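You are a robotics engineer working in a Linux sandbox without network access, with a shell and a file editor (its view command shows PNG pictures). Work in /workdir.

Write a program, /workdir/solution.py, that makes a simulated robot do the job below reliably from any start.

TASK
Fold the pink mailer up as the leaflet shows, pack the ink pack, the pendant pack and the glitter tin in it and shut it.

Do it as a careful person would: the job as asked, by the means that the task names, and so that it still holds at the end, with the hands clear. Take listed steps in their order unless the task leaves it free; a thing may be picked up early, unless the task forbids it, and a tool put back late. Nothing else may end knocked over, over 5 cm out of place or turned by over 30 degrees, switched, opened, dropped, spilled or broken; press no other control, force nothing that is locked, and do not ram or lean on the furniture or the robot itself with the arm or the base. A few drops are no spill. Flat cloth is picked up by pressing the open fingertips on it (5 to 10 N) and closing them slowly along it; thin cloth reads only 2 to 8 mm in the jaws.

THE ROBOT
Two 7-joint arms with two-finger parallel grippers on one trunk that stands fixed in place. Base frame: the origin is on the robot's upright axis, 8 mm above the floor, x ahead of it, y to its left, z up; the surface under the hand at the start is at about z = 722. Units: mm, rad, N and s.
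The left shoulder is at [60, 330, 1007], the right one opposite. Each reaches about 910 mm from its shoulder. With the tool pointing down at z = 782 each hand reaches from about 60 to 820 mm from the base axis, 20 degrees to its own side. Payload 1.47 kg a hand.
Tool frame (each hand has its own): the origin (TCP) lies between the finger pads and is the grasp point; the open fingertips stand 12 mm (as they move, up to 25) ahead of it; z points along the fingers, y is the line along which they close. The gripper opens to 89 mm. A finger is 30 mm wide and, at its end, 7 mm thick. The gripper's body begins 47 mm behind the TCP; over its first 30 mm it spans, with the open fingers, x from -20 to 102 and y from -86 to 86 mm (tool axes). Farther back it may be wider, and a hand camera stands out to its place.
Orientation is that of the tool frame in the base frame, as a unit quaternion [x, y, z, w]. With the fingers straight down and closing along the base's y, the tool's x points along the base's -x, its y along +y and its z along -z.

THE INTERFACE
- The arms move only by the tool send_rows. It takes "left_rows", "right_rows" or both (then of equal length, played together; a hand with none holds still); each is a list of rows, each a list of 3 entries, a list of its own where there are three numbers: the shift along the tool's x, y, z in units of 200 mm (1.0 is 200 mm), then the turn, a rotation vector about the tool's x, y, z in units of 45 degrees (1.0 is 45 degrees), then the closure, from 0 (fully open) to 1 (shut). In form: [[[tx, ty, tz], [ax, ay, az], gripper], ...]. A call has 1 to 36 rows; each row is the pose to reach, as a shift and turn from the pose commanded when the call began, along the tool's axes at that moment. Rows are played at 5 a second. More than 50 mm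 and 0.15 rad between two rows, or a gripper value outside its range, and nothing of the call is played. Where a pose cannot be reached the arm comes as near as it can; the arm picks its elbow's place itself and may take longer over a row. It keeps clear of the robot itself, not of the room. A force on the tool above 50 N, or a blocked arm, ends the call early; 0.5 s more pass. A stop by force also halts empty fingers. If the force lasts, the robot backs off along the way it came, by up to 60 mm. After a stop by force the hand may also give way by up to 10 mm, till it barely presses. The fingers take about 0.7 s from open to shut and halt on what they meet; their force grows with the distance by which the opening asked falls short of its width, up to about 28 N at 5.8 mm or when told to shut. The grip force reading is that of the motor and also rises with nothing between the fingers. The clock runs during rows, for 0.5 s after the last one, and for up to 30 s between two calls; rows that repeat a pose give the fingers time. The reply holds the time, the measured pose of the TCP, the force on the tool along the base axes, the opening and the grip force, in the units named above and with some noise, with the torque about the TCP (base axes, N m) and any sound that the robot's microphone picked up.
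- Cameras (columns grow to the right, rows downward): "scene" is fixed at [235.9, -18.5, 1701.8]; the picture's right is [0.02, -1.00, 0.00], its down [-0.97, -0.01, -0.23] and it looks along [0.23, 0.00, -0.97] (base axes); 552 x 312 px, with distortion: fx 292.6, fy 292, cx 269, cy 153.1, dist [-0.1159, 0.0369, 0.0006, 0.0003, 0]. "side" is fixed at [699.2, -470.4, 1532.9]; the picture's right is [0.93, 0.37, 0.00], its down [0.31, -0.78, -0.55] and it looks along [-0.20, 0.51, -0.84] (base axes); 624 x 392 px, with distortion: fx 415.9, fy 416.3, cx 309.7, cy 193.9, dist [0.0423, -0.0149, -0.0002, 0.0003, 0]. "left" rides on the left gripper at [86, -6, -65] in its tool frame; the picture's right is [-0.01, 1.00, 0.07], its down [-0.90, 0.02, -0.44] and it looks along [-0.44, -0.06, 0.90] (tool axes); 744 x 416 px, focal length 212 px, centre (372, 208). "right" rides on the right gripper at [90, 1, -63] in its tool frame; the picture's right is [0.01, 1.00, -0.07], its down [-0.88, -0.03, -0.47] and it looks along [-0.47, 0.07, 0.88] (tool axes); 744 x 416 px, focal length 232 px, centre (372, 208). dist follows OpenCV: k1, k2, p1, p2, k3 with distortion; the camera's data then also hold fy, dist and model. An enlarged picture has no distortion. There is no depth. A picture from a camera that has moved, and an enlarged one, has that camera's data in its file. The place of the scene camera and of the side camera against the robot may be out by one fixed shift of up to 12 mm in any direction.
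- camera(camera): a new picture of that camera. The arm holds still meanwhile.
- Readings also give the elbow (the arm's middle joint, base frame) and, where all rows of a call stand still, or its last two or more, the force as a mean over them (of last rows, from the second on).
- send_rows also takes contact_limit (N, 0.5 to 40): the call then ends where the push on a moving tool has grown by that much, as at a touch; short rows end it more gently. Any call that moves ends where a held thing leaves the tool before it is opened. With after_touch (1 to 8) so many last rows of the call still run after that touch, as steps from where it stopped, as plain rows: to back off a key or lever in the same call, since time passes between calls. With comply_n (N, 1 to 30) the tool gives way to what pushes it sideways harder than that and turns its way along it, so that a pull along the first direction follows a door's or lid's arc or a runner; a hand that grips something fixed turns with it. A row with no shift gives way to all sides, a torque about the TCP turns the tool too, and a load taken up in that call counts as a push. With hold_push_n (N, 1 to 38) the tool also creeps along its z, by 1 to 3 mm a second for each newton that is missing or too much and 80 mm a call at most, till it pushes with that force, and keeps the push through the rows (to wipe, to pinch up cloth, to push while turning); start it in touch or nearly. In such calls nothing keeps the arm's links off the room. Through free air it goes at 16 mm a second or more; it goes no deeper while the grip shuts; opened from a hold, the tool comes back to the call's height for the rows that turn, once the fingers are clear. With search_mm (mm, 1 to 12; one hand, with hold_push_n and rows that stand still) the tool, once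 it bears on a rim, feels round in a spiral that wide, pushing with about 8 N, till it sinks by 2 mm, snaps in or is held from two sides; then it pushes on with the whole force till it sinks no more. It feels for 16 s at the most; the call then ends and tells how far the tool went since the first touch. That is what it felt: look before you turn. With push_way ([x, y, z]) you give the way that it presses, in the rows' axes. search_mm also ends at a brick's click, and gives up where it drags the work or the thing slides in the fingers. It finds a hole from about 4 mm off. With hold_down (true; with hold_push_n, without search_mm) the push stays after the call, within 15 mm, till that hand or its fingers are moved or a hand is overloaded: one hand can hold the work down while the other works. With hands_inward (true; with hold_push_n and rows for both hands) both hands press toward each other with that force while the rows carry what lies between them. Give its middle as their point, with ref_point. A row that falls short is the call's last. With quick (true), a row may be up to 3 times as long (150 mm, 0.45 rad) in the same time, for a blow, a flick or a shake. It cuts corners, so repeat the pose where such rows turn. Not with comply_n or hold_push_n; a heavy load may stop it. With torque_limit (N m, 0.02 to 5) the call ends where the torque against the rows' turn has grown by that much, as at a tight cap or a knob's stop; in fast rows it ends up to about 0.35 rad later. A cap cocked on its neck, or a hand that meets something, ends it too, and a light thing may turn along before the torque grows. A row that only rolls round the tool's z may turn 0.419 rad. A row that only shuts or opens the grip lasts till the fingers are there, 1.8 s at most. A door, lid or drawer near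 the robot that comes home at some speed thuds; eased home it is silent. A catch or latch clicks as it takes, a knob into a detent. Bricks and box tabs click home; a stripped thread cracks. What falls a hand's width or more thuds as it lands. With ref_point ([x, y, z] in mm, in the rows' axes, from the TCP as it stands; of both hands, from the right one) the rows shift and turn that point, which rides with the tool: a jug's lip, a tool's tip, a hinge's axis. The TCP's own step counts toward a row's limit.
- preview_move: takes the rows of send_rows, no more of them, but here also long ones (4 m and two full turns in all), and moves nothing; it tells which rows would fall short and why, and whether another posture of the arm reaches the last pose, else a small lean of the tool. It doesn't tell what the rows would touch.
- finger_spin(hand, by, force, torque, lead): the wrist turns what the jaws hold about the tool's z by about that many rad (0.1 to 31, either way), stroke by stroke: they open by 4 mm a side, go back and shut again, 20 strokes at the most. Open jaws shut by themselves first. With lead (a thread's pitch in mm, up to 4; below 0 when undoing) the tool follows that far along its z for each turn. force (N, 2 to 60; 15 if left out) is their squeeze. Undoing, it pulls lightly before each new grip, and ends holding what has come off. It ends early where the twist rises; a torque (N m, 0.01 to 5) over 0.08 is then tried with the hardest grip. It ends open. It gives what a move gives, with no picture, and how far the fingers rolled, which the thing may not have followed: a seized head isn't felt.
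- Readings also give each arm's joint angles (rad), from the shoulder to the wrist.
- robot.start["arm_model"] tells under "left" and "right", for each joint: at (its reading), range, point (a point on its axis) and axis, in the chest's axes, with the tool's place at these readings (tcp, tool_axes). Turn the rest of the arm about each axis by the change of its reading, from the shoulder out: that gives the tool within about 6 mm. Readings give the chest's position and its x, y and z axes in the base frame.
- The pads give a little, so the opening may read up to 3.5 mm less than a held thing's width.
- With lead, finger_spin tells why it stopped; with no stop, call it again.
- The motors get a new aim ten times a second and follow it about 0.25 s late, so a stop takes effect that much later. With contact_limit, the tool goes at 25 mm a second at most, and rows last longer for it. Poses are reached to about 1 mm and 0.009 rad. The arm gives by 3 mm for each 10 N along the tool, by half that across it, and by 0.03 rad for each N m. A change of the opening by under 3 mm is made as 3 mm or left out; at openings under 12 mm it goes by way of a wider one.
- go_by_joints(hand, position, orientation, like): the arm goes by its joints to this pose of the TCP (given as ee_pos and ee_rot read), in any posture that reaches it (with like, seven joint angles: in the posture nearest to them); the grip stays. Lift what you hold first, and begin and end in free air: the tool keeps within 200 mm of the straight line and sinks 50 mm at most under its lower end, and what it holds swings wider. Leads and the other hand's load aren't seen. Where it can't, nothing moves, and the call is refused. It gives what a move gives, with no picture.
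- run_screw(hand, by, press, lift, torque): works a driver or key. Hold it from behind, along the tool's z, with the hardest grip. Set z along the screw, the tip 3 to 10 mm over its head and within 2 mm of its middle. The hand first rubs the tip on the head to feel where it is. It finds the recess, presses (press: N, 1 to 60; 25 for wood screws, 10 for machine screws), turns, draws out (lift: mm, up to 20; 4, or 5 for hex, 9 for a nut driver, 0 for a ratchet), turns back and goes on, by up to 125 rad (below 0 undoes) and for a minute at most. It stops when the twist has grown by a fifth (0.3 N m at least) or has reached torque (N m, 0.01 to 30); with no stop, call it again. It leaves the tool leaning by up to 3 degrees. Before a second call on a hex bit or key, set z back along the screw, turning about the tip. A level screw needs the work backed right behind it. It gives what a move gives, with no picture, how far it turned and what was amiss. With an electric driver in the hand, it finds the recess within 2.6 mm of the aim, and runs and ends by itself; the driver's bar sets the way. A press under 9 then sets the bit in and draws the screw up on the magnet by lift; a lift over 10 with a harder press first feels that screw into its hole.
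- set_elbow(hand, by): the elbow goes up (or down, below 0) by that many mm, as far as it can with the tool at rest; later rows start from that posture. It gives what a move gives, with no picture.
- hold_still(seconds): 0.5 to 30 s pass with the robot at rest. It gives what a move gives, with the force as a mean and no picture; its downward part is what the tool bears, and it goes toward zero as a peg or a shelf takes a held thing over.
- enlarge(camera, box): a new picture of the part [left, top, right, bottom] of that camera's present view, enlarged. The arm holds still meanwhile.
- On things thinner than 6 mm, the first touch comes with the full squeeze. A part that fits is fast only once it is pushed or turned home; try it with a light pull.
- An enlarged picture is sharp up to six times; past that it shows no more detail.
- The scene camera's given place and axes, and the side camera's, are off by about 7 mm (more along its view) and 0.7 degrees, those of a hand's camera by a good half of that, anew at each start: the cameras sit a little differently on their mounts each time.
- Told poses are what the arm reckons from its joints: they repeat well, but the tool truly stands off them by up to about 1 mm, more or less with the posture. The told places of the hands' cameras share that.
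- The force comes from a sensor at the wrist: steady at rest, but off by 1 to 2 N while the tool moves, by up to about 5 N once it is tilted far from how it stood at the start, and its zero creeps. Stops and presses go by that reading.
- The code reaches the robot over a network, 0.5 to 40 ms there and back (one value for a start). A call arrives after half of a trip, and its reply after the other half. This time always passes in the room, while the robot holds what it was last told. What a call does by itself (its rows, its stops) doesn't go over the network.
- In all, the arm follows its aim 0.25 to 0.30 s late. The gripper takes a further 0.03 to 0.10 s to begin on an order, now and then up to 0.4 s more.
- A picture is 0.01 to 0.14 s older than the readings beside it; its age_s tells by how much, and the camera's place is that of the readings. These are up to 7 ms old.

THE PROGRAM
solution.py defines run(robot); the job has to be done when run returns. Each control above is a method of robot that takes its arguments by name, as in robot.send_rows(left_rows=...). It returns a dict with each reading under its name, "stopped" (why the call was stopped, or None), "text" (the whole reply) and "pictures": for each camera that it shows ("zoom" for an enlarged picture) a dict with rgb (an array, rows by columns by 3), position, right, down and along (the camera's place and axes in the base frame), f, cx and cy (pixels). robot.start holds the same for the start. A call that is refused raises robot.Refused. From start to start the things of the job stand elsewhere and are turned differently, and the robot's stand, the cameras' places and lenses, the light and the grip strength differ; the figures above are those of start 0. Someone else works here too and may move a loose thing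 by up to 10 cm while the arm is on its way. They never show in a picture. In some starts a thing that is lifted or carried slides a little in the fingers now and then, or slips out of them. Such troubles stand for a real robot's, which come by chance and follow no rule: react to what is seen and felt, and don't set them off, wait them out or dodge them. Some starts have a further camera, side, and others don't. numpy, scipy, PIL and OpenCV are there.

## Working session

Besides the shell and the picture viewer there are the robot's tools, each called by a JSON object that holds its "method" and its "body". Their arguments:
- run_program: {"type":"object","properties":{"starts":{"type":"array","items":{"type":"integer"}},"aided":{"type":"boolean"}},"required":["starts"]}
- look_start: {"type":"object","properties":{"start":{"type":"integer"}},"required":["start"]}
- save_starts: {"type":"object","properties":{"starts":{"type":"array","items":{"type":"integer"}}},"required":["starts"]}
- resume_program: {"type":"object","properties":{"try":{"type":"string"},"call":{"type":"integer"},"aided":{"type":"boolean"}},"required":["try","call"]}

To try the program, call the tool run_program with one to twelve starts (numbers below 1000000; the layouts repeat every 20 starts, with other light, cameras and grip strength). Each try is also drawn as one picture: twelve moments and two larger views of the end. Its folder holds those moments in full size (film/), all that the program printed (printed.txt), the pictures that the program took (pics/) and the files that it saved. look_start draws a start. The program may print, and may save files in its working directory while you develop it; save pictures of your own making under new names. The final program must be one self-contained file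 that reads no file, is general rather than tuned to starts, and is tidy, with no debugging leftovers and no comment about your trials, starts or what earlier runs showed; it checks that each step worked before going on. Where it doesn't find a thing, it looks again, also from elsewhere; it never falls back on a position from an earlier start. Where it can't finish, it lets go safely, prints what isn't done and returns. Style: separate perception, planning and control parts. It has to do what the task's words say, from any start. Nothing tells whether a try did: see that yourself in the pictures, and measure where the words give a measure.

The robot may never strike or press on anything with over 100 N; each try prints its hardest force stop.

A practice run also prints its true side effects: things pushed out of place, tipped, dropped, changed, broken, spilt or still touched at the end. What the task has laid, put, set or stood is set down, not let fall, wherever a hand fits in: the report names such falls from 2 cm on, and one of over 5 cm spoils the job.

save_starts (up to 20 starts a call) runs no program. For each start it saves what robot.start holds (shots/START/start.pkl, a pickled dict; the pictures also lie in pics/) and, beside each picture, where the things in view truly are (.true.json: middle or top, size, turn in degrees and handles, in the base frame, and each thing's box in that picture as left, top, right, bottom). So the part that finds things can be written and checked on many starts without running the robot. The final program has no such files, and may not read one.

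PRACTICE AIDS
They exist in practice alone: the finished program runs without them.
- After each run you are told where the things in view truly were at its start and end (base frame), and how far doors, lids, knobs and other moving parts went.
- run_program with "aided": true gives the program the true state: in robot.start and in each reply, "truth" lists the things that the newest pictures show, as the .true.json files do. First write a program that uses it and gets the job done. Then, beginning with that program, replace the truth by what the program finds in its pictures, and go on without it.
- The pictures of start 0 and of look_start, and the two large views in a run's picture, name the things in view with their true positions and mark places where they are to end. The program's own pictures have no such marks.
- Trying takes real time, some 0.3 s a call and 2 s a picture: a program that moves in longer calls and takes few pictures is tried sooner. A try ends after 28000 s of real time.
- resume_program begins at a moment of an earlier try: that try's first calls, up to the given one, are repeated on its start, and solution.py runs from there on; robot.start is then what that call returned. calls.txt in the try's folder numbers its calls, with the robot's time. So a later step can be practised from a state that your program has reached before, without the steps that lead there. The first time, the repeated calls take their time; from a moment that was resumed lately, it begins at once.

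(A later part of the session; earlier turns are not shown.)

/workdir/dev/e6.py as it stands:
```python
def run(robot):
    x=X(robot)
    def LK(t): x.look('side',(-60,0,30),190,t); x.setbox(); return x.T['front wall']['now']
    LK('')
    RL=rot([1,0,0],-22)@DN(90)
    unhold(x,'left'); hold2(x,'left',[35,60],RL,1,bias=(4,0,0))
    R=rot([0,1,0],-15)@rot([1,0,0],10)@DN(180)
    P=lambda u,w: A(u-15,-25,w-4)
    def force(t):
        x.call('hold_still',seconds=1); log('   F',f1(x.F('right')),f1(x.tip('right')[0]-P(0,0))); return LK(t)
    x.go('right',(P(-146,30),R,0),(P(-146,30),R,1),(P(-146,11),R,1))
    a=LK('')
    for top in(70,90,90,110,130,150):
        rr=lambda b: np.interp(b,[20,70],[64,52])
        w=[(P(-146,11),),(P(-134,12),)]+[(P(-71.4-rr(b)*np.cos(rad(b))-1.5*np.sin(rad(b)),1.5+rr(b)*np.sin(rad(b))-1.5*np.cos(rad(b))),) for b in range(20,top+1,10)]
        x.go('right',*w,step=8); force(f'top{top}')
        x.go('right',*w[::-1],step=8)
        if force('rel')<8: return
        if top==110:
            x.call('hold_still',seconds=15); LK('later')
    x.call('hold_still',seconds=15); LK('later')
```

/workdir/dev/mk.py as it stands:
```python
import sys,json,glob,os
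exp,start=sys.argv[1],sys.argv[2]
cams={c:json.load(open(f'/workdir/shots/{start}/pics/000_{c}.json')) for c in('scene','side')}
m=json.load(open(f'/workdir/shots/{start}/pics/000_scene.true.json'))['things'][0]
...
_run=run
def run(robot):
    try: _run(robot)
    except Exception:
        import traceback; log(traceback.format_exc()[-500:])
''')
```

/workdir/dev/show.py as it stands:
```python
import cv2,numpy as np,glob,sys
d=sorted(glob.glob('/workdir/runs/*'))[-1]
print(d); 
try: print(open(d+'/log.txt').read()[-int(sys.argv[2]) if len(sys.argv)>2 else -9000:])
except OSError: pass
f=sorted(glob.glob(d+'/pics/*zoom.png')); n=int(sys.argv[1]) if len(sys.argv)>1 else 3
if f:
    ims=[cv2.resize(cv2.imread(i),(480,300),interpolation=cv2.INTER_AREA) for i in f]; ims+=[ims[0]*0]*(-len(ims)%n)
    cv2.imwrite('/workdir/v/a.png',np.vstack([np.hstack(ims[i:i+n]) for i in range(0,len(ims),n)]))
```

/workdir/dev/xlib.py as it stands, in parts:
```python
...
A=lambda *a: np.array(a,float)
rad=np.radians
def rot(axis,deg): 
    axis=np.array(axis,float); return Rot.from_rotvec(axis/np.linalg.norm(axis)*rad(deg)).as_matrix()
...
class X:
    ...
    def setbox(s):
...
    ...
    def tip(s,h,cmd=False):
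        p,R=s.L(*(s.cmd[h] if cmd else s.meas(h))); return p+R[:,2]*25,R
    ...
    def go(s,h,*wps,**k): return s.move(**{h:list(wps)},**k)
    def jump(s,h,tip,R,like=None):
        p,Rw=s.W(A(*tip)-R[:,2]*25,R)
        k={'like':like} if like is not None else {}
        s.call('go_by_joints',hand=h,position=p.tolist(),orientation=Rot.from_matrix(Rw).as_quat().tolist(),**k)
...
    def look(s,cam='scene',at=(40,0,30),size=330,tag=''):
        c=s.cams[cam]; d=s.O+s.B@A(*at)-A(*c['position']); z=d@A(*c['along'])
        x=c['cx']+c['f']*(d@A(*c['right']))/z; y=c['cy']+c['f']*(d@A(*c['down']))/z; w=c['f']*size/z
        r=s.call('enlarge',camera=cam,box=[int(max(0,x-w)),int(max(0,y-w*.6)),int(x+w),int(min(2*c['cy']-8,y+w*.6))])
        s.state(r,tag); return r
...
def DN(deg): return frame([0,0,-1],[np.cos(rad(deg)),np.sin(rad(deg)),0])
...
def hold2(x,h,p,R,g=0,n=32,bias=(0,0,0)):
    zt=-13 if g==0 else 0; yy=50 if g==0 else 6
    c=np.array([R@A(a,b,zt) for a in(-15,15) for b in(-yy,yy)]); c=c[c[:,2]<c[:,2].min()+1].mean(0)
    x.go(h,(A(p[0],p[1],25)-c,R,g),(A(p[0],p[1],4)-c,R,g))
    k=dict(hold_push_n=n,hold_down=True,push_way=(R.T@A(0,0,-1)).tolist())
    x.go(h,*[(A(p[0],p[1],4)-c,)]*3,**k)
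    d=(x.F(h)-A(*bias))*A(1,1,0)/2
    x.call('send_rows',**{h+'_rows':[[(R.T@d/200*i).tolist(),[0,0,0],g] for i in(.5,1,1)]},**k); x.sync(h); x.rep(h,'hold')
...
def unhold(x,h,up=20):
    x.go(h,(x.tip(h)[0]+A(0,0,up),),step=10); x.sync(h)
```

```bash
cd /workdir; python3 dev/show.py 4
```

```text
/workdir/runs/016_start1
#1 LOOK  [406.0, -7.0, 729.0] -95.0 0 FW=21
#2  l 3.8,4.3,-0.9 F -0.9,-0.1,1.1 stopped in row 2 (left hand): the held thing left the tool; the commanded pose is now the measured one 
#6 hold l 35.7,46.5,7.9 F 1.3,0.4,28.2  
#8 LOOK  [403.0, -6.0, 729.0] -95.0 0 FW=21
   F -3.7,-0.0,0.6 -92.4,0.2,50.2
#11 LOOK top70 [404.0, -6.0, 729.0] -95.0 0 FW=68
   F 0.7,0.4,0.0 -145.5,-0.2,11.3
#14 LOOK rel [404.0, -6.0, 729.0] -95.0 0 FW=35
   F -3.8,1.6,-0.2 -74.6,-0.2,53.4
#17 LOOK top90 [404.0, -6.0, 729.0] -95.0 0 FW=88
   F 0.4,0.5,0.1 -145.8,-0.4,11.1
#20 LOOK rel [404.0, -6.0, 729.0] -94.0 0 FW=45
   F -3.5,0.1,0.4 -73.7,-0.6,52.9
#23 LOOK top90 [404.0, -6.0, 729.0] -94.0 0 FW=89
   F 0.3,0.3,-0.3 -145.6,0.2,11.1
#26 LOOK rel [404.0, -6.0, 729.0] -94.0 0 FW=49
   F -3.6,0.1,0.2 -56.1,-0.4,50.5
#29 LOOK top110 [404.0, -6.0, 729.0] -94.0 0 FW=109
   F 0.5,0.2,-0.1 -145.9,-0.2,11.1
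#32 LOOK rel [404.0, -6.0, 729.0] -94.0 0 FW=58
#34 LOOK later [404.0, -6.0, 729.0] -94.0 0 FW=58
   F -3.6,-0.6,0.8 -39.6,-0.5,42.2
#37 LOOK top130 [404.0, -6.0, 729.0] -94.0 0 FW=130
   F 0.4,0.4,0.1 -146.1,0.0,11.3
#40 LOOK rel [404.0, -6.0, 729.0] -94.0 0 FW=70
   F -7.4,-2.6,8.5 -28.9,-0.3,31.1
#43 LOOK top150 [404.0, -6.0, 729.0] -94.0 0 FW=146 LFE=-25 RFE=-25
   F 0.4,0.3,0.1 -145.9,0.1,11.0
#46 LOOK rel [404.0, -6.0, 729.0] -94.0 0 FW=81 LFE=-9 RFE=-9
#48 LOOK later [404.0, -6.0, 729.0] -94.0 0 FW=81 LFE=-9 RFE=-9
```

```bash
cd /workdir
tail -3 runs/016_start1/calls.txt
cat > dev/e7.py <<'E'
def run(robot):
    x=X(robot)
    def LK(t): x.look('side',(40,0,60),300,t); x.setbox()
    LK('')
    unhold(x,'left'); x.go('left',([35,100,150],),([60,230,200],))
    x.go('right',([-160,-40,160],))
    x.jump('right',[-77,-40,150],DN(-90),like=[1.15,-.3,-.6,2.0,-.2,1.3,2.4])
    x.go('right',([-77,-30,90],None,.55),([-75,-30,38],None,.55)); x.go('right',([-71.4,-30,38],None,.8),([-71.4,-30,38],None,1),([-71.4,-30,38],None,1),tag='grip')
    arc=lambda b: ([71.4-142.8*np.cos(rad(b)),-30,38+142.8*np.sin(rad(b))],)
    x.go('right',*[arc(b) for b in range(5,31,5)],tag='b30'); x.look('side',(40,0,60),300)
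    x.go('right',*[arc(b) for b in range(35,71,5)],tag='b70'); x.look('side',(40,0,60),300)
    x.go('right',*[arc(b) for b in range(65,-1,-5)],tag='b0')
    x.go('right',([-73,-30,38],None,.6),([-75,-30,38],),([-77,-30,110],)); LK('creased')
    RR=rot([1,0,0],30)@DN(-90)
    x.go('right',([0,-200,110],RR,0)); hold2(x,'right',[0,-172],RR,0,20)
    LK('')
    a=x.T['back wall']['now']
    RL=rot([1,0,0],-20)@DN(90)
    P=lambda th,r: ([71.4+r*np.cos(rad(th))+7,135,r*np.sin(rad(th))+5],RL,1)
    p=P(a,200)[0]
    x.go('left',([p[0]+8,135,p[2]+50],RL,1),([p[0]+8,135,p[2]-35],))
    w=[P(th,np.interp(th,[30,60,90],[178,166,160])) for th in range(int(a),153,4)]
    for i in range(0,len(w),8):
        x.go('left',*w[i:i+8],tag='sweep'); x.look('side',(40,0,60),300)
    x.go('left',*[P(th,160) for th in range(148,62,-6)]); x.go('left',(x.tip('left')[0]+A(0,80,20),)); LK('done')
E
python3 dev/mk.py dev/e7.py 1
```

```text
76 146.0 s enlarge
77 161.5 s hold_still
78 161.5 s enlarge
```

```bash
cd /workdir && ls && cat dev/xlib.py && cat dev/e7.py
```

```text
dev
pics
runs
shots
solution.py
start0
v
import numpy as np, json, pickle
from scipy.spatial.transform import Rotation as Rot
A=lambda *a: np.array(a,float)
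rad=np.radians
def rot(axis,deg): 
    axis=np.array(axis,float); return Rot.from_rotvec(axis/np.linalg.norm(axis)*rad(deg)).as_matrix()
def frame(z,x):
    z=np.array(z,float); z/=np.linalg.norm(z); x=np.array(x,float); x=x-z*(x@z); x/=np.linalg.norm(x)
    return np.c_[x,np.cross(z,x),z]
LOG=open('log.txt','w')
def log(*a): print(*a,file=LOG,flush=True)
np.set_printoptions(precision=1,suppress=True,linewidth=200)
f1=lambda v: ','.join('%.1f'%a for a in v)
sh=lambda n: ''.join(w[0] for w in n.split()).upper()
OT={'left':'right','right':'left'}
class X:
    def __init__(s,robot):
        s.r=robot; s.last=robot.start; s.cmd={}; s.g={}; s.n=0
        s.O=np.zeros(3); s.B=np.eye(3); s.T={'pink mailer':s.M0}; s.setbox()
        for h in('left','right'):
            s.sync(h); s.g[h]=float(np.clip(1-s.last[h+'_finger_gap']/89,0,1))
            if s.g[h]>.93: s.g[h]=1.
        s.tr(robot.start)
    def tr(s,r):
        for t in r.get('truth') or []: s.T[t['name'].replace('pink mailer ','')]=t
    def setbox(s):
        t=s.T['pink mailer']; s.O=A(*t['centre'][:2],s.Z0); s.B=rot([0,0,1],t['yaw']+90)
    def meas(s,h): return A(*s.last[h+'_ee_pos']),Rot.from_quat(s.last[h+'_ee_rot']).as_matrix()
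    def sync(s,h): s.cmd[h]=s.meas(h)
    def W(s,p,R): return s.O+s.B@p, s.B@R
    def L(s,p,R): return s.B.T@(p-s.O), s.B.T@R
    def tip(s,h,cmd=False):
        p,R=s.L(*(s.cmd[h] if cmd else s.meas(h))); return p+R[:,2]*25,R
    def call(s,name,**k):
        r=getattr(s.r,name)(**k); s.n+=1
        if 'left_ee_pos' in r: s.last=r
        s.tr(r); return r
    def rep(s,h,tag=''):
        r=s.last; extra=[l for l in r['text'].split('\n') if not l.startswith(('time_s','left_','right_','chest','stopped in','left joints allow','right joints allow'))]
        st=(r['stopped'] or ''); st='T' if 'as much as was asked' in st else st[:110]
        e=s.tip(h)[0]-s.tip(h,1)[0]
        if tag or extra or len(st)>1 or abs(e).max()>8: log(f"#{s.n} {tag} {h[0]}",f1(s.tip(h)[0]),*(['e',f1(e)] if abs(e).max()>1.3 else []),'F',f1(s.F(h)),*(['gap',r[h+'_finger_gap']] if .5<r[h+'_finger_gap']<88 else []),*(['oF',f1(s.F(OT[h]))] if abs(s.F(OT[h])).max()>2 else []),st,' '.join(extra)[:160])
    def dense(s,h,wps,step,astep):
        p,R=s.cmd[h]; g=s.g[h]; out=[]
        for w in wps:
            R1=w[1] if len(w)>1 and w[1] is not None else s.B.T@R
            p1,R1=s.W(A(*w[0])-R1[:,2]*25,R1); g1=w[2] if len(w)>2 else g
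            rv=Rot.from_matrix(R.T@R1).as_rotvec()
            t0,t1=p+R[:,2]*25,p1+R1[:,2]*25
            n=max(1,int(np.ceil(max(np.linalg.norm(p1-p)/step,np.linalg.norm(rv)/astep))))
            for i in range(1,n+1):
                Ri=R@Rot.from_rotvec(rv*i/n).as_matrix()
                out.append((t0+(t1-t0)*i/n-Ri[:,2]*25,Ri,g+(g1-g)*i/n))
            p,R,g=p1,R1,g1
        return out
    def move(s,**k):
        r=s.move1(**k)
        if 'held thing left' in (r['stopped'] or ''): r=s.move1(**{a:(b[-1:] if a in OT else b) for a,b in k.items()})
        return r
    def move1(s,step=30,astep=.13,tag='',**k):
        D={h:s.dense(h,k.pop(h),step,astep) for h in('left','right') if h in k}
        n=max(map(len,D.values()))
        for h in D: D[h]+=[D[h][-1]]*(n-len(D[h]))
        for i in range(0,n,36):
            a={}
            for h,d in D.items():
                p0,R0=s.cmd[h]
                a[h+'_rows']=[[(R0.T@(p-p0)/200).tolist(),(Rot.from_matrix(R0.T@R).as_rotvec()/rad(45)).tolist(),float(g)] for p,R,g in d[i:i+36]]
            r=s.call('send_rows',**a,**k)
            for h,d in D.items():
                e=d[i:i+36][-1]; s.g[h]=e[2]
                if r['stopped'] or 'out of reach' in r['text'] or 'hold_push_n' in k or 'comply_n' in k: s.sync(h)
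                else: s.cmd[h]=e[:2]
            if r['stopped'] or 'out of reach' in r['text']: break
        for h in D: s.rep(h,tag)
        return r
    def go(s,h,*wps,**k): return s.move(**{h:list(wps)},**k)
    def jump(s,h,tip,R,like=None):
        p,Rw=s.W(A(*tip)-R[:,2]*25,R)
        k={'like':like} if like is not None else {}
        s.call('go_by_joints',hand=h,position=p.tolist(),orientation=Rot.from_matrix(Rw).as_quat().tolist(),**k)
        s.cmd[h]=(p,Rw); s.rep(h); log('   q',h,f1(s.last[h+'_joint angles']))
    def look(s,cam='scene',at=(40,0,30),size=330,tag=''):
        c=s.cams[cam]; d=s.O+s.B@A(*at)-A(*c['position']); z=d@A(*c['along'])
        x=c['cx']+c['f']*(d@A(*c['right']))/z; y=c['cy']+c['f']*(d@A(*c['down']))/z; w=c['f']*size/z
        r=s.call('enlarge',camera=cam,box=[int(max(0,x-w)),int(max(0,y-w*.6)),int(x+w),int(min(2*c['cy']-8,y+w*.6))])
        s.state(r,tag); return r
    def state(s,r,tag=''):
        t=s.T['pink mailer']
        log(f'#{s.n} LOOK {tag}',t['centre'],t['yaw'],t['tilt'],*sorted(f"{sh(t['name'][12:])}={t['now']:.0f}" for t in r.get('truth') or [] if abs(t.get('now',0))>.5))

    def touch(s,h,to,lim=3,tag='touch'):
        return s.go(h,(to,),step=2,contact_limit=lim,tag=tag)
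    def F(s,h): return s.B.T@A(*s.last[h+'_wrist_force'])
def DN(deg): return frame([0,0,-1],[np.cos(rad(deg)),np.sin(rad(deg)),0])
def catch(x,h,p,d,need=6,far=14):
    """tip from p along d on the table till the edge pushes back; returns the command"""
    p=A(*p); d=A(*d)
    for k in np.arange(2,far,1.5):
        x.go(h,(p+d*k,),step=1); F=x.F(h)
        if F[2]<5: p[2]-=.5
        if -F@d>need+.5*max(0,F[2]): break
    x.rep(h,'caught'); return x.tip(h)[0],x.tip(h,1)[0]
def hold(x,h,p,n=30,bias=(0,0,0)):
    x.go(h,([p[0],p[1],15],None,1),([p[0],p[1],5],None,1))
    x.go(h,*[([p[0],p[1],5],)]*3,hold_push_n=n,hold_down=True,tag='hold')
    for i in range(2):
        d=(x.F(h)-A(*bias))*A(1,1,0)/5
        R=x.tip(h)[1]
        x.call('send_rows',**{h+'_rows':[[(R.T@d/200*k).tolist(),[0,0,0],1] for k in(.5,1,1)]},hold_push_n=n,hold_down=True); x.sync(h); x.rep(h,'hold')
def hold2(x,h,p,R,g=0,n=32,bias=(0,0,0)):
    zt=-13 if g==0 else 0; yy=50 if g==0 else 6
    c=np.array([R@A(a,b,zt) for a in(-15,15) for b in(-yy,yy)]); c=c[c[:,2]<c[:,2].min()+1].mean(0)
    x.go(h,(A(p[0],p[1],25)-c,R,g),(A(p[0],p[1],4)-c,R,g))
    k=dict(hold_push_n=n,hold_down=True,push_way=(R.T@A(0,0,-1)).tolist())
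    x.go(h,*[(A(p[0],p[1],4)-c,)]*3,**k)
    d=(x.F(h)-A(*bias))*A(1,1,0)/2
    x.call('send_rows',**{h+'_rows':[[(R.T@d/200*i).tolist(),[0,0,0],g] for i in(.5,1,1)]},**k); x.sync(h); x.rep(h,'hold')
def walk(x,h,e,d,r,side,top=50):
    """e: edge point, d: inward, r: flap length, side: direction of the second (lower) finger"""
    e=A(*e); d=A(*d); side=A(*side); Z=A(0,0,1); R0=frame(-Z,-d)
    def pose(f,s,w,tilt,yaw):
        R=rot(np.cross(-side,d),yaw)@rot(np.cross(Z,side),tilt)@R0
        c=R0.T@(d*15.5+side*f*47.5+Z*13)
        return (e+side*f*47.5+d*s+Z*w-R@c,R,0)
    x.go(h,pose(-1,-4,25,-2,4),pose(-1,-4,4,-2,4)); x.go(h,pose(-1,-4,-2,-2,4),step=2)
    p0=pose(-1,-4,-2.5,-2,4)[0]
    m,c=catch(x,h,p0,d,7,18); s0=(m-p0)@d-4; pre=(c-m)@d; log('s0 pre',s0,pre)
    sag=lambda w: r-np.sqrt(r*r-w*w)
    x.go(h,*[pose(-1,s0+pre+sag(w),w,-2+w*.7,4) for w in(0,3,6,9,12)],step=1.5,tag='up')
    x.go(h,pose(-1,s0+pre+sag(12),12,6.4,0),pose(1,s0+pre+sag(12),1.4,6.4,-3),step=2,astep=.03,tag='over')
    x.go(h,pose(1,s0+pre+sag(14),3,0,-3),pose(1,s0+pre+sag(14),3,0,0),step=2,astep=.03,tag='both')
    for a in range(20,top+1,10):
        w=r*np.sin(rad(a)); x.go(h,pose(1,s0+pre*.5+sag(w),w-11,0,0),step=3,tag=f'a{a}')

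def unhold(x,h,up=20):
    x.go(h,(x.tip(h)[0]+A(0,0,up),),step=10); x.sync(h)
def run(robot):
    x=X(robot)
    def LK(t): x.look('side',(40,0,60),300,t); x.setbox()
    LK('')
    unhold(x,'left'); x.go('left',([35,100,150],),([60,230,200],))
    x.go('right',([-160,-40,160],))
    x.jump('right',[-77,-40,150],DN(-90),like=[1.15,-.3,-.6,2.0,-.2,1.3,2.4])
    x.go('right',([-77,-30,90],None,.55),([-75,-30,38],None,.55)); x.go('right',([-71.4,-30,38],None,.8),([-71.4,-30,38],None,1),([-71.4,-30,38],None,1),tag='grip')
    arc=lambda b: ([71.4-142.8*np.cos(rad(b)),-30,38+142.8*np.sin(rad(b))],)
    x.go('right',*[arc(b) for b in range(5,31,5)],tag='b30'); x.look('side',(40,0,60),300)
    x.go('right',*[arc(b) for b in range(35,71,5)],tag='b70'); x.look('side',(40,0,60),300)
    x.go('right',*[arc(b) for b in range(65,-1,-5)],tag='b0')
    x.go('right',([-73,-30,38],None,.6),([-75,-30,38],),([-77,-30,110],)); LK('creased')
    RR=rot([1,0,0],30)@DN(-90)
    x.go('right',([0,-200,110],RR,0)); hold2(x,'right',[0,-172],RR,0,20)
    LK('')
    a=x.T['back wall']['now']
    RL=rot([1,0,0],-20)@DN(90)
    P=lambda th,r: ([71.4+r*np.cos(rad(th))+7,135,r*np.sin(rad(th))+5],RL,1)
    p=P(a,200)[0]
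    x.go('left',([p[0]+8,135,p[2]+50],RL,1),([p[0]+8,135,p[2]-35],))
    w=[P(th,np.interp(th,[30,60,90],[178,166,160])) for th in range(int(a),153,4)]
    for i in range(0,len(w),8):
        x.go('left',*w[i:i+8],tag='sweep'); x.look('side',(40,0,60),300)
    x.go('left',*[P(th,160) for th in range(148,62,-6)]); x.go('left',(x.tip('left')[0]+A(0,80,20),)); LK('done')
```

{"method": "resume_program", "body": {"try": "016_start1", "call": 78, "aided": true}}

```text
start 1: the program ran to its end; ended at 208 s after 33 calls; force stops 1, the hardest at 52 N; side effects: gift mailer right side is still touched; picture: runs/017_start1/film.png
truly, at the start (base frame, mm): pink mailer middle [401.0, -6.0, 729.0], turned -96.0 degrees; ink pack middle [584.0, -274.0, 737.0], turned 99.0 degrees; pink mailer inside top [405.0, -6.0, 731.0], turned -96.0 degrees; pendant pack middle [732.0, 191.0, 736.0], turned 12.0 degrees; glitter tin middle [573.0, 238.0, 736.0], turned -98.0 degrees; pink mailer right back ear middle [489.0, -159.0, 729.0], turned to 0.0 degrees (shut 90.0, open 0.0); pink mailer right outer wall middle [385.0, -153.0, 729.0], turned to 0.0 degrees (shut 90.0, open 0.0); pink mailer right wall top middle [381.0, -190.0, 729.0], turned to 0.0 degrees (shut 90.0, open 0.0); pink mailer right inner wall middle [377.0, -226.0, 729.0], turned to 0.0 degrees (shut 90.0, open 0.0); pink mailer left wall top middle [420.0, 178.0, 729.0], turned to 0.0 degrees (shut 90.0, open 0.0); pink mailer left outer wall middle [417.0, 141.0, 729.0], turned to 0.0 degrees (shut 90.0, open 0.0); pink mailer left inner wall middle [424.0, 214.0, 729.0], turned to 0.0 degrees (shut 90.0, open 0.0); pink mailer left back ear middle [520.0, 124.0, 729.0],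 turned to 0.0 degrees (shut 90.0, open 0.0); pink mailer back wall middle [506.0, -17.0, 729.0], turned to -0.0 degrees (shut 90.0, open 0.0); pink mailer right front ear middle [282.0, -136.0, 729.0], turned to -0.0 degrees (shut 90.0, open 0.0); pink mailer right lid wing middle [597.0, -156.0, 729.0], turned to 0.0 degrees (shut 90.0, open 0.0)
truly, at the end (base frame, mm): pink mailer middle [402.0, -5.0, 729.0], turned -93.0 degrees; ink pack middle [584.0, -274.0, 737.0], turned 99.0 degrees; pink mailer inside top [406.0, -5.0, 731.0], turned -93.0 degrees; pendant pack middle [732.0, 191.0, 736.0], turned 12.0 degrees; glitter tin middle [573.0, 238.0, 736.0], turned -98.0 degrees; pink mailer right outer wall middle [393.0, -152.0, 729.0], turned to -0.0 degrees (shut 90.0, open 0.0); pink mailer right wall top middle [391.0, -189.0, 730.0], turned to 0.4 degrees (shut 90.0, open 0.0); pink mailer right inner wall middle [389.0, -226.0, 730.0], turned to 0.0 degrees (shut 90.0, open 0.0); pink mailer right front ear middle [312.0, -142.0, 761.0], turned to -8.8 degrees (shut 90.0, open 0.0); pink mailer right back ear middle [498.0, -153.0, 730.0], turned to 0.1 degrees (shut 90.0, open 0.0); pink mailer front wall middle [325.0, 0.0, 763.0], turned to 80.8 degrees (shut 90.0, open 0.0); pink mailer back wall middle [507.0, -11.0, 730.0], turned to 0.0 degrees (shut 90.0, open 0.0); pink mailer left back ear middle [514.0, 132.0, 730.0], turned to 0.0 degrees (shut 90.0, open 0.0); pink mailer right lid wing middle [605.0, -144.0, 730.0], turned to 0.0 degrees (shut 90.0, open 0.0); pink mailer left lid wing middle [620.0, 111.0, 730.0], turned to -0.0 degrees (shut 90.0, open 0.0); pink mailer left inner wall middle [414.0, 217.0, 730.0], turned to -0.0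 degrees (shut 90.0, open 0.0)
truly, parts that move: pink mailer right back ear turns from 90 (shut) to 0 (open) degrees: 0 at the start, 0 to 0.1 on the way, 0.1 at the end; pink mailer right outer wall turns from 90 (shut) to 0 (open) degrees: 0 at the start, 0 to 0 on the way, -0 at the end; pink mailer right wall top turns from 90 (shut) to 0 (open) degrees: 0 at the start, 0 to 0.4 on the way, 0.4 at the end; pink mailer right inner wall turns from 90 (shut) to 0 (open) degrees: 0 at the start, 0 to 0 on the way, 0 at the end; pink mailer left wall top turns from 90 (shut) to 0 (open) degrees: 0 at the start, 0 to 0 on the way, 0 at the end; pink mailer left outer wall turns from 90 (shut) to 0 (open) degrees: 0 at the start, 0 to 0.1 on the way, -0 at the end; pink mailer left inner wall turns from 90 (shut) to 0 (open) degrees: 0 at the start, 0 to 0 on the way, -0 at the end; pink mailer left back ear turns from 90 (shut) to 0 (open) degrees: 0 at the start, 0 to 0 on the way, 0 at the end
```

```bash
cd /workdir && ls runs | tail -3 && python3 dev/show.py 4
```

```text
015_start1
016_start1
017_start1
/workdir/runs/017_start1
#1 LOOK  [404.0, -6.0, 729.0] -94.0 0 FW=81 LFE=-9 RFE=-9
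#2  l 29.7,47.7,10.6 e -8.9,2.5,-17.3 F -1.2,-0.2,0.6  
   q right 1.1,-0.2,-0.3,2.4,-0.1,0.9,2.5
#7 grip r -71.5,-30.3,37.8 F 0.1,-0.2,-0.1 gap 2.9  
#8 b30 r -51.6,-30.3,110.2 F 0.0,-0.1,-0.7 gap 2.9  
#9 LOOK  [423.0, -6.0, 789.0] -94.0 11 BW=1 FW=79 LFE=-9 RFE=-9
#10 b70 r 22.1,-30.2,172.2 F -1.4,0.0,-0.2 gap 3.1  
#11 LOOK  [493.0, -11.0, 840.0] -94.0 20 BW=1 FW=70 LFE=-9 RFE=-9
#12 b0 r -71.6,-29.7,37.8 F 0.0,0.0,-0.1 gap 2.9  
#14 LOOK creased [404.0, -4.0, 730.0] -94.0 0 FW=81 LFE=-9 RFE=-9
#18 hold r 0.0,-152.1,-1.2 F 0.4,1.8,18.5  
#19 LOOK  [404.0, -4.0, 730.0] -94.0 0 FW=81 RFE=-9
#20  l 286.7,134.0,4.8 F -1.5,0.8,2.5 stopped in row 13 (left hand): the force on the tool passed its limit at 52 N (the readings are from after the stops so far: 1, the hardest at 52 N
#21 sweep l 235.4,134.4,88.0 F -1.0,-0.2,0.4 oF 0.2,-0.5,2.3  stops so far: 1, the hardest at 52 N
#22 LOOK  [402.0, -5.0, 729.0] -93.0 0 FW=81 RFE=-9
#23 sweep l 161.9,135.1,148.4 F -1.0,0.1,0.5 oF 0.5,-0.5,2.5  stops so far: 1, the hardest at 52 N
#24 LOOK  [402.0, -5.0, 729.0] -93.0 0 FW=81 RFE=-9
#25 sweep l 73.7,134.7,165.8 F -1.2,0.1,0.3 oF 0.6,-0.4,2.3  stops so far: 1, the hardest at 52 N
#26 LOOK  [402.0, -5.0, 729.0] -93.0 0 FW=81 RFE=-9
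#27 sweep l -10.7,135.3,138.1 F -0.7,-0.2,0.2  stops so far: 1, the hardest at 52 N
#28 LOOK  [402.0, -5.0, 729.0] -93.0 0 FW=81 LFE=-9 RFE=-9
#29 sweep l -62.5,135.9,81.4 e 0.4,0.9,1.3 F -1.1,0.1,0.5  stops so far: 1, the hardest at 52 N
#30 LOOK  [402.0, -5.0, 729.0] -93.0 0 FW=81 LFE=-9 RFE=-9
#31  l 149.5,135.1,148.5 F -1.0,0.1,0.4 oF -0.0,0.2,2.5  stops so far: 1, the hardest at 52 N
#32  l 150.2,214.7,169.1 F -1.1,-0.4,0.4 oF 0.2,-0.2,2.5  stops so far: 1, the hardest at 52 N
#33 LOOK done [402.0, -5.0, 729.0] -93.0 0 FW=81 RFE=-9
```

View /workdir/v/a.png

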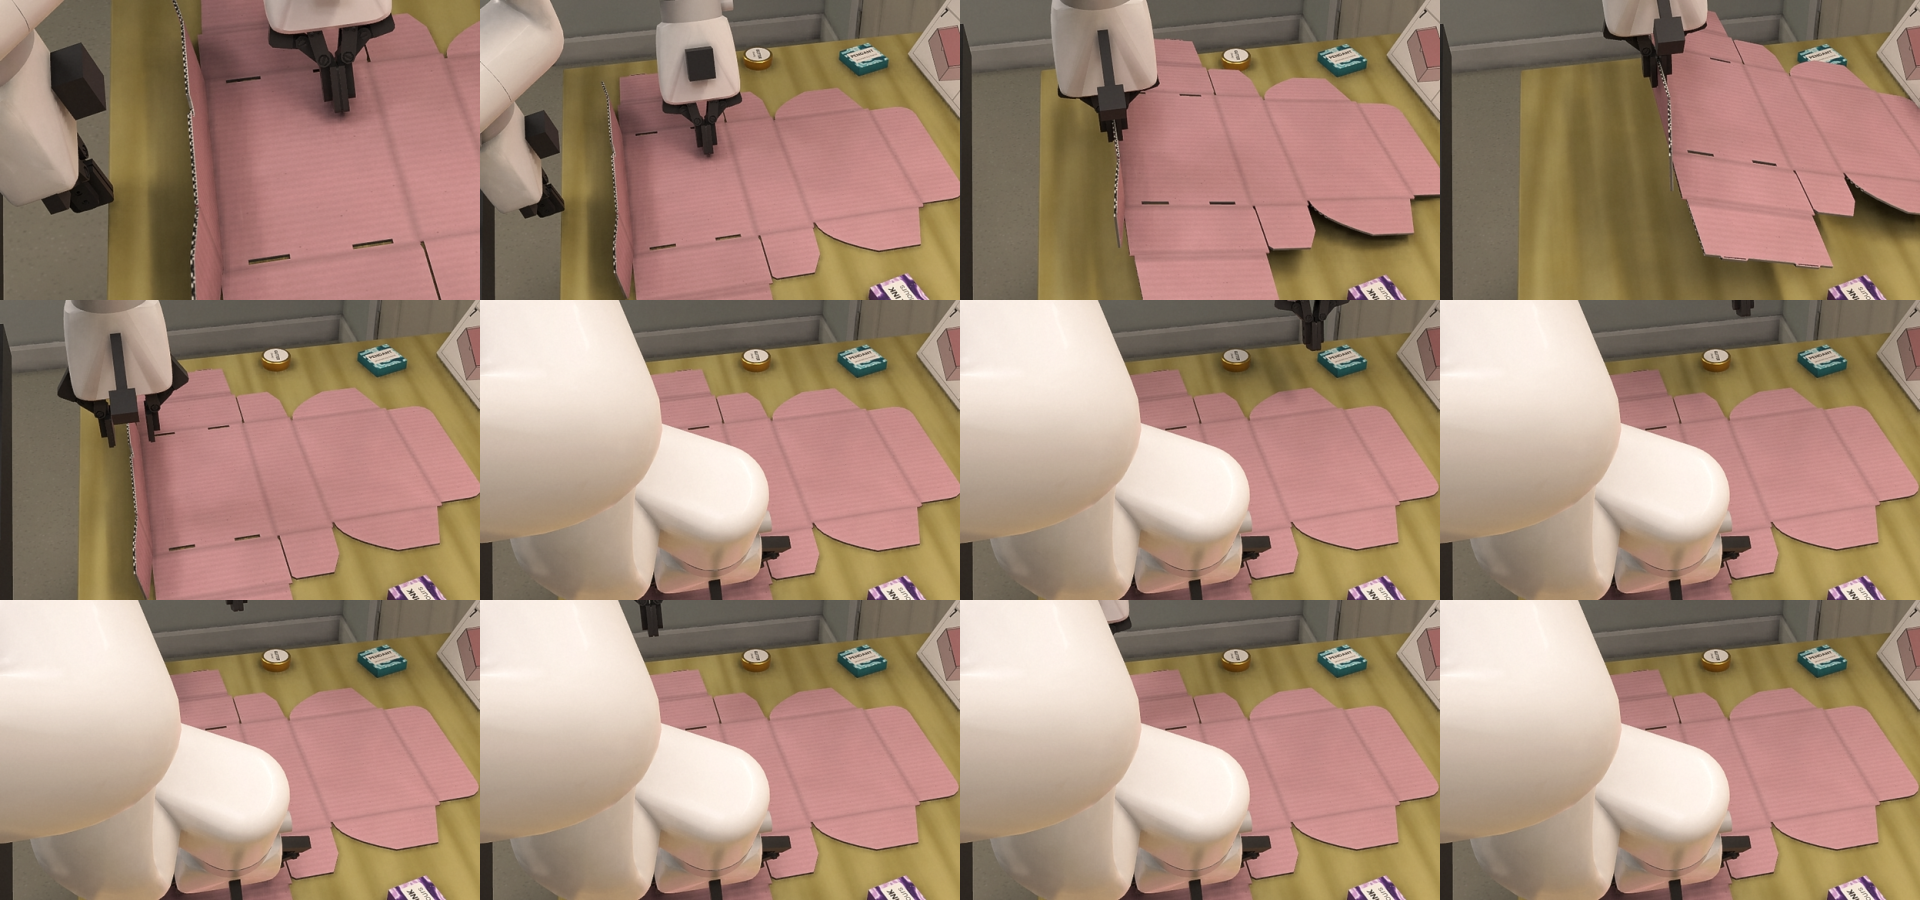

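```bash
cd /workdir
cat dev/e6.py; cat dev/mk.py; cat dev/show.py
cat > dev/e8.py <<'E'
def run(robot):
    x=X(robot)
    def LK(t): x.look('scene',(40,0,60),300,t); x.setbox()
    LK('')
    unhold(x,'left')
    RL=rot([0,1,0],12)@rot([1,0,0],-20)@DN(90)
    x.go('left',([108,60,40],RL,1)); hold2(x,'left',[108,60],RL,1,28)
    x.go('right',([-160,-40,160],))
    RR=rot([1,0,0],20)@DN(-90)
    x.jump('right',[-77,-70,150],RR,like=[1.15,-.3,-.6,2.0,-.2,1.3,2.4])
    LK('')
    x.go('right',([-78,-55,90],None,.55),([-75,-45,38],None,.55)); x.go('right',([-71.4,-45,38],None,.8),([-71.4,-45,38],None,1),([-71.4,-45,38],None,1),tag='grip')
    def arc(b):
        T=rot([0,1,0],b*.2)
        return (A(71.4-142.8*np.cos(rad(b)),-45,1.5+142.8*np.sin(rad(b)))+T@A(0,0,36.5),T@RR)
    for a,b in((5,30),(35,60),(65,80)):
        x.go('right',*[arc(b) for b in range(a,b+1,5)],tag=f'b{b}'); x.look('side',(40,0,60),300)
    x.go('right',*[arc(b) for b in range(75,39,-5)],tag='b40'); x.look('side',(40,0,60),300)
    unhold(x,'left'); x.go('left',([120,90,100],),([120,280,160],))
    x.go('right',*[arc(b) for b in range(35,-1,-5)],tag='b0')
    x.go('right',([-73,-45,38],None,.6),([-75,-45,38],),([-78,-60,110],)); LK('creased'); x.look('side',(40,0,60),300)
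E
python3 dev/mk.py dev/e8.py 1
```

```text
def run(robot):
    x=X(robot)
    def LK(t): x.look('side',(-60,0,30),190,t); x.setbox(); return x.T['front wall']['now']
    LK('')
    RL=rot([1,0,0],-22)@DN(90)
    unhold(x,'left'); hold2(x,'left',[35,60],RL,1,bias=(4,0,0))
    R=rot([0,1,0],-15)@rot([1,0,0],10)@DN(180)
    P=lambda u,w: A(u-15,-25,w-4)
    def force(t):
        x.call('hold_still',seconds=1); log('   F',f1(x.F('right')),f1(x.tip('right')[0]-P(0,0))); return LK(t)
    x.go('right',(P(-146,30),R,0),(P(-146,30),R,1),(P(-146,11),R,1))
    a=LK('')
    for top in(70,90,90,110,130,150):
        rr=lambda b: np.interp(b,[20,70],[64,52])
        w=[(P(-146,11),),(P(-134,12),)]+[(P(-71.4-rr(b)*np.cos(rad(b))-1.5*np.sin(rad(b)),1.5+rr(b)*np.sin(rad(b))-1.5*np.cos(rad(b))),) for b in range(20,top+1,10)]
        x.go('right',*w,step=8); force(f'top{top}')
        x.go('right',*w[::-1],step=8)
        if force('rel')<8: return
        if top==110:
            x.call('hold_still',seconds=15); LK('later')
    x.call('hold_still',seconds=15); LK('later')
import sys,json,glob,os
exp,start=sys.argv[1],sys.argv[2]
cams={c:json.load(open(f'/workdir/shots/{start}/pics/000_{c}.json')) for c in('scene','side')}
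m=json.load(open(f'/workdir/shots/{start}/pics/000_scene.true.json'))['things'][0]
open('/workdir/solution.py','w').write(open('/workdir/dev/xlib.py').read()+f'\nX.cams={cams!r}\nX.M0={m!r}\nX.Z0={m["foot_top_z"][0]}\n'+open(exp).read()+'''
_run=run
def run(robot):
    try: _run(robot)
    except Exception:
        import traceback; log(traceback.format_exc()[-500:])
''')
import cv2,numpy as np,glob,sys
d=sorted(glob.glob('/workdir/runs/*'))[-1]
print(d); 
try: print(open(d+'/log.txt').read()[-int(sys.argv[2]) if len(sys.argv)>2 else -9000:])
except OSError: pass
f=sorted(glob.glob(d+'/pics/*zoom.png')); n=int(sys.argv[1]) if len(sys.argv)>1 else 3
if f:
    ims=[cv2.resize(cv2.imread(i),(480,300),interpolation=cv2.INTER_AREA) for i in f]; ims+=[ims[0]*0]*(-len(ims)%n)
    cv2.imwrite('/workdir/v/a.png',np.vstack([np.hstack(ims[i:i+n]) for i in range(0,len(ims),n)]))
```

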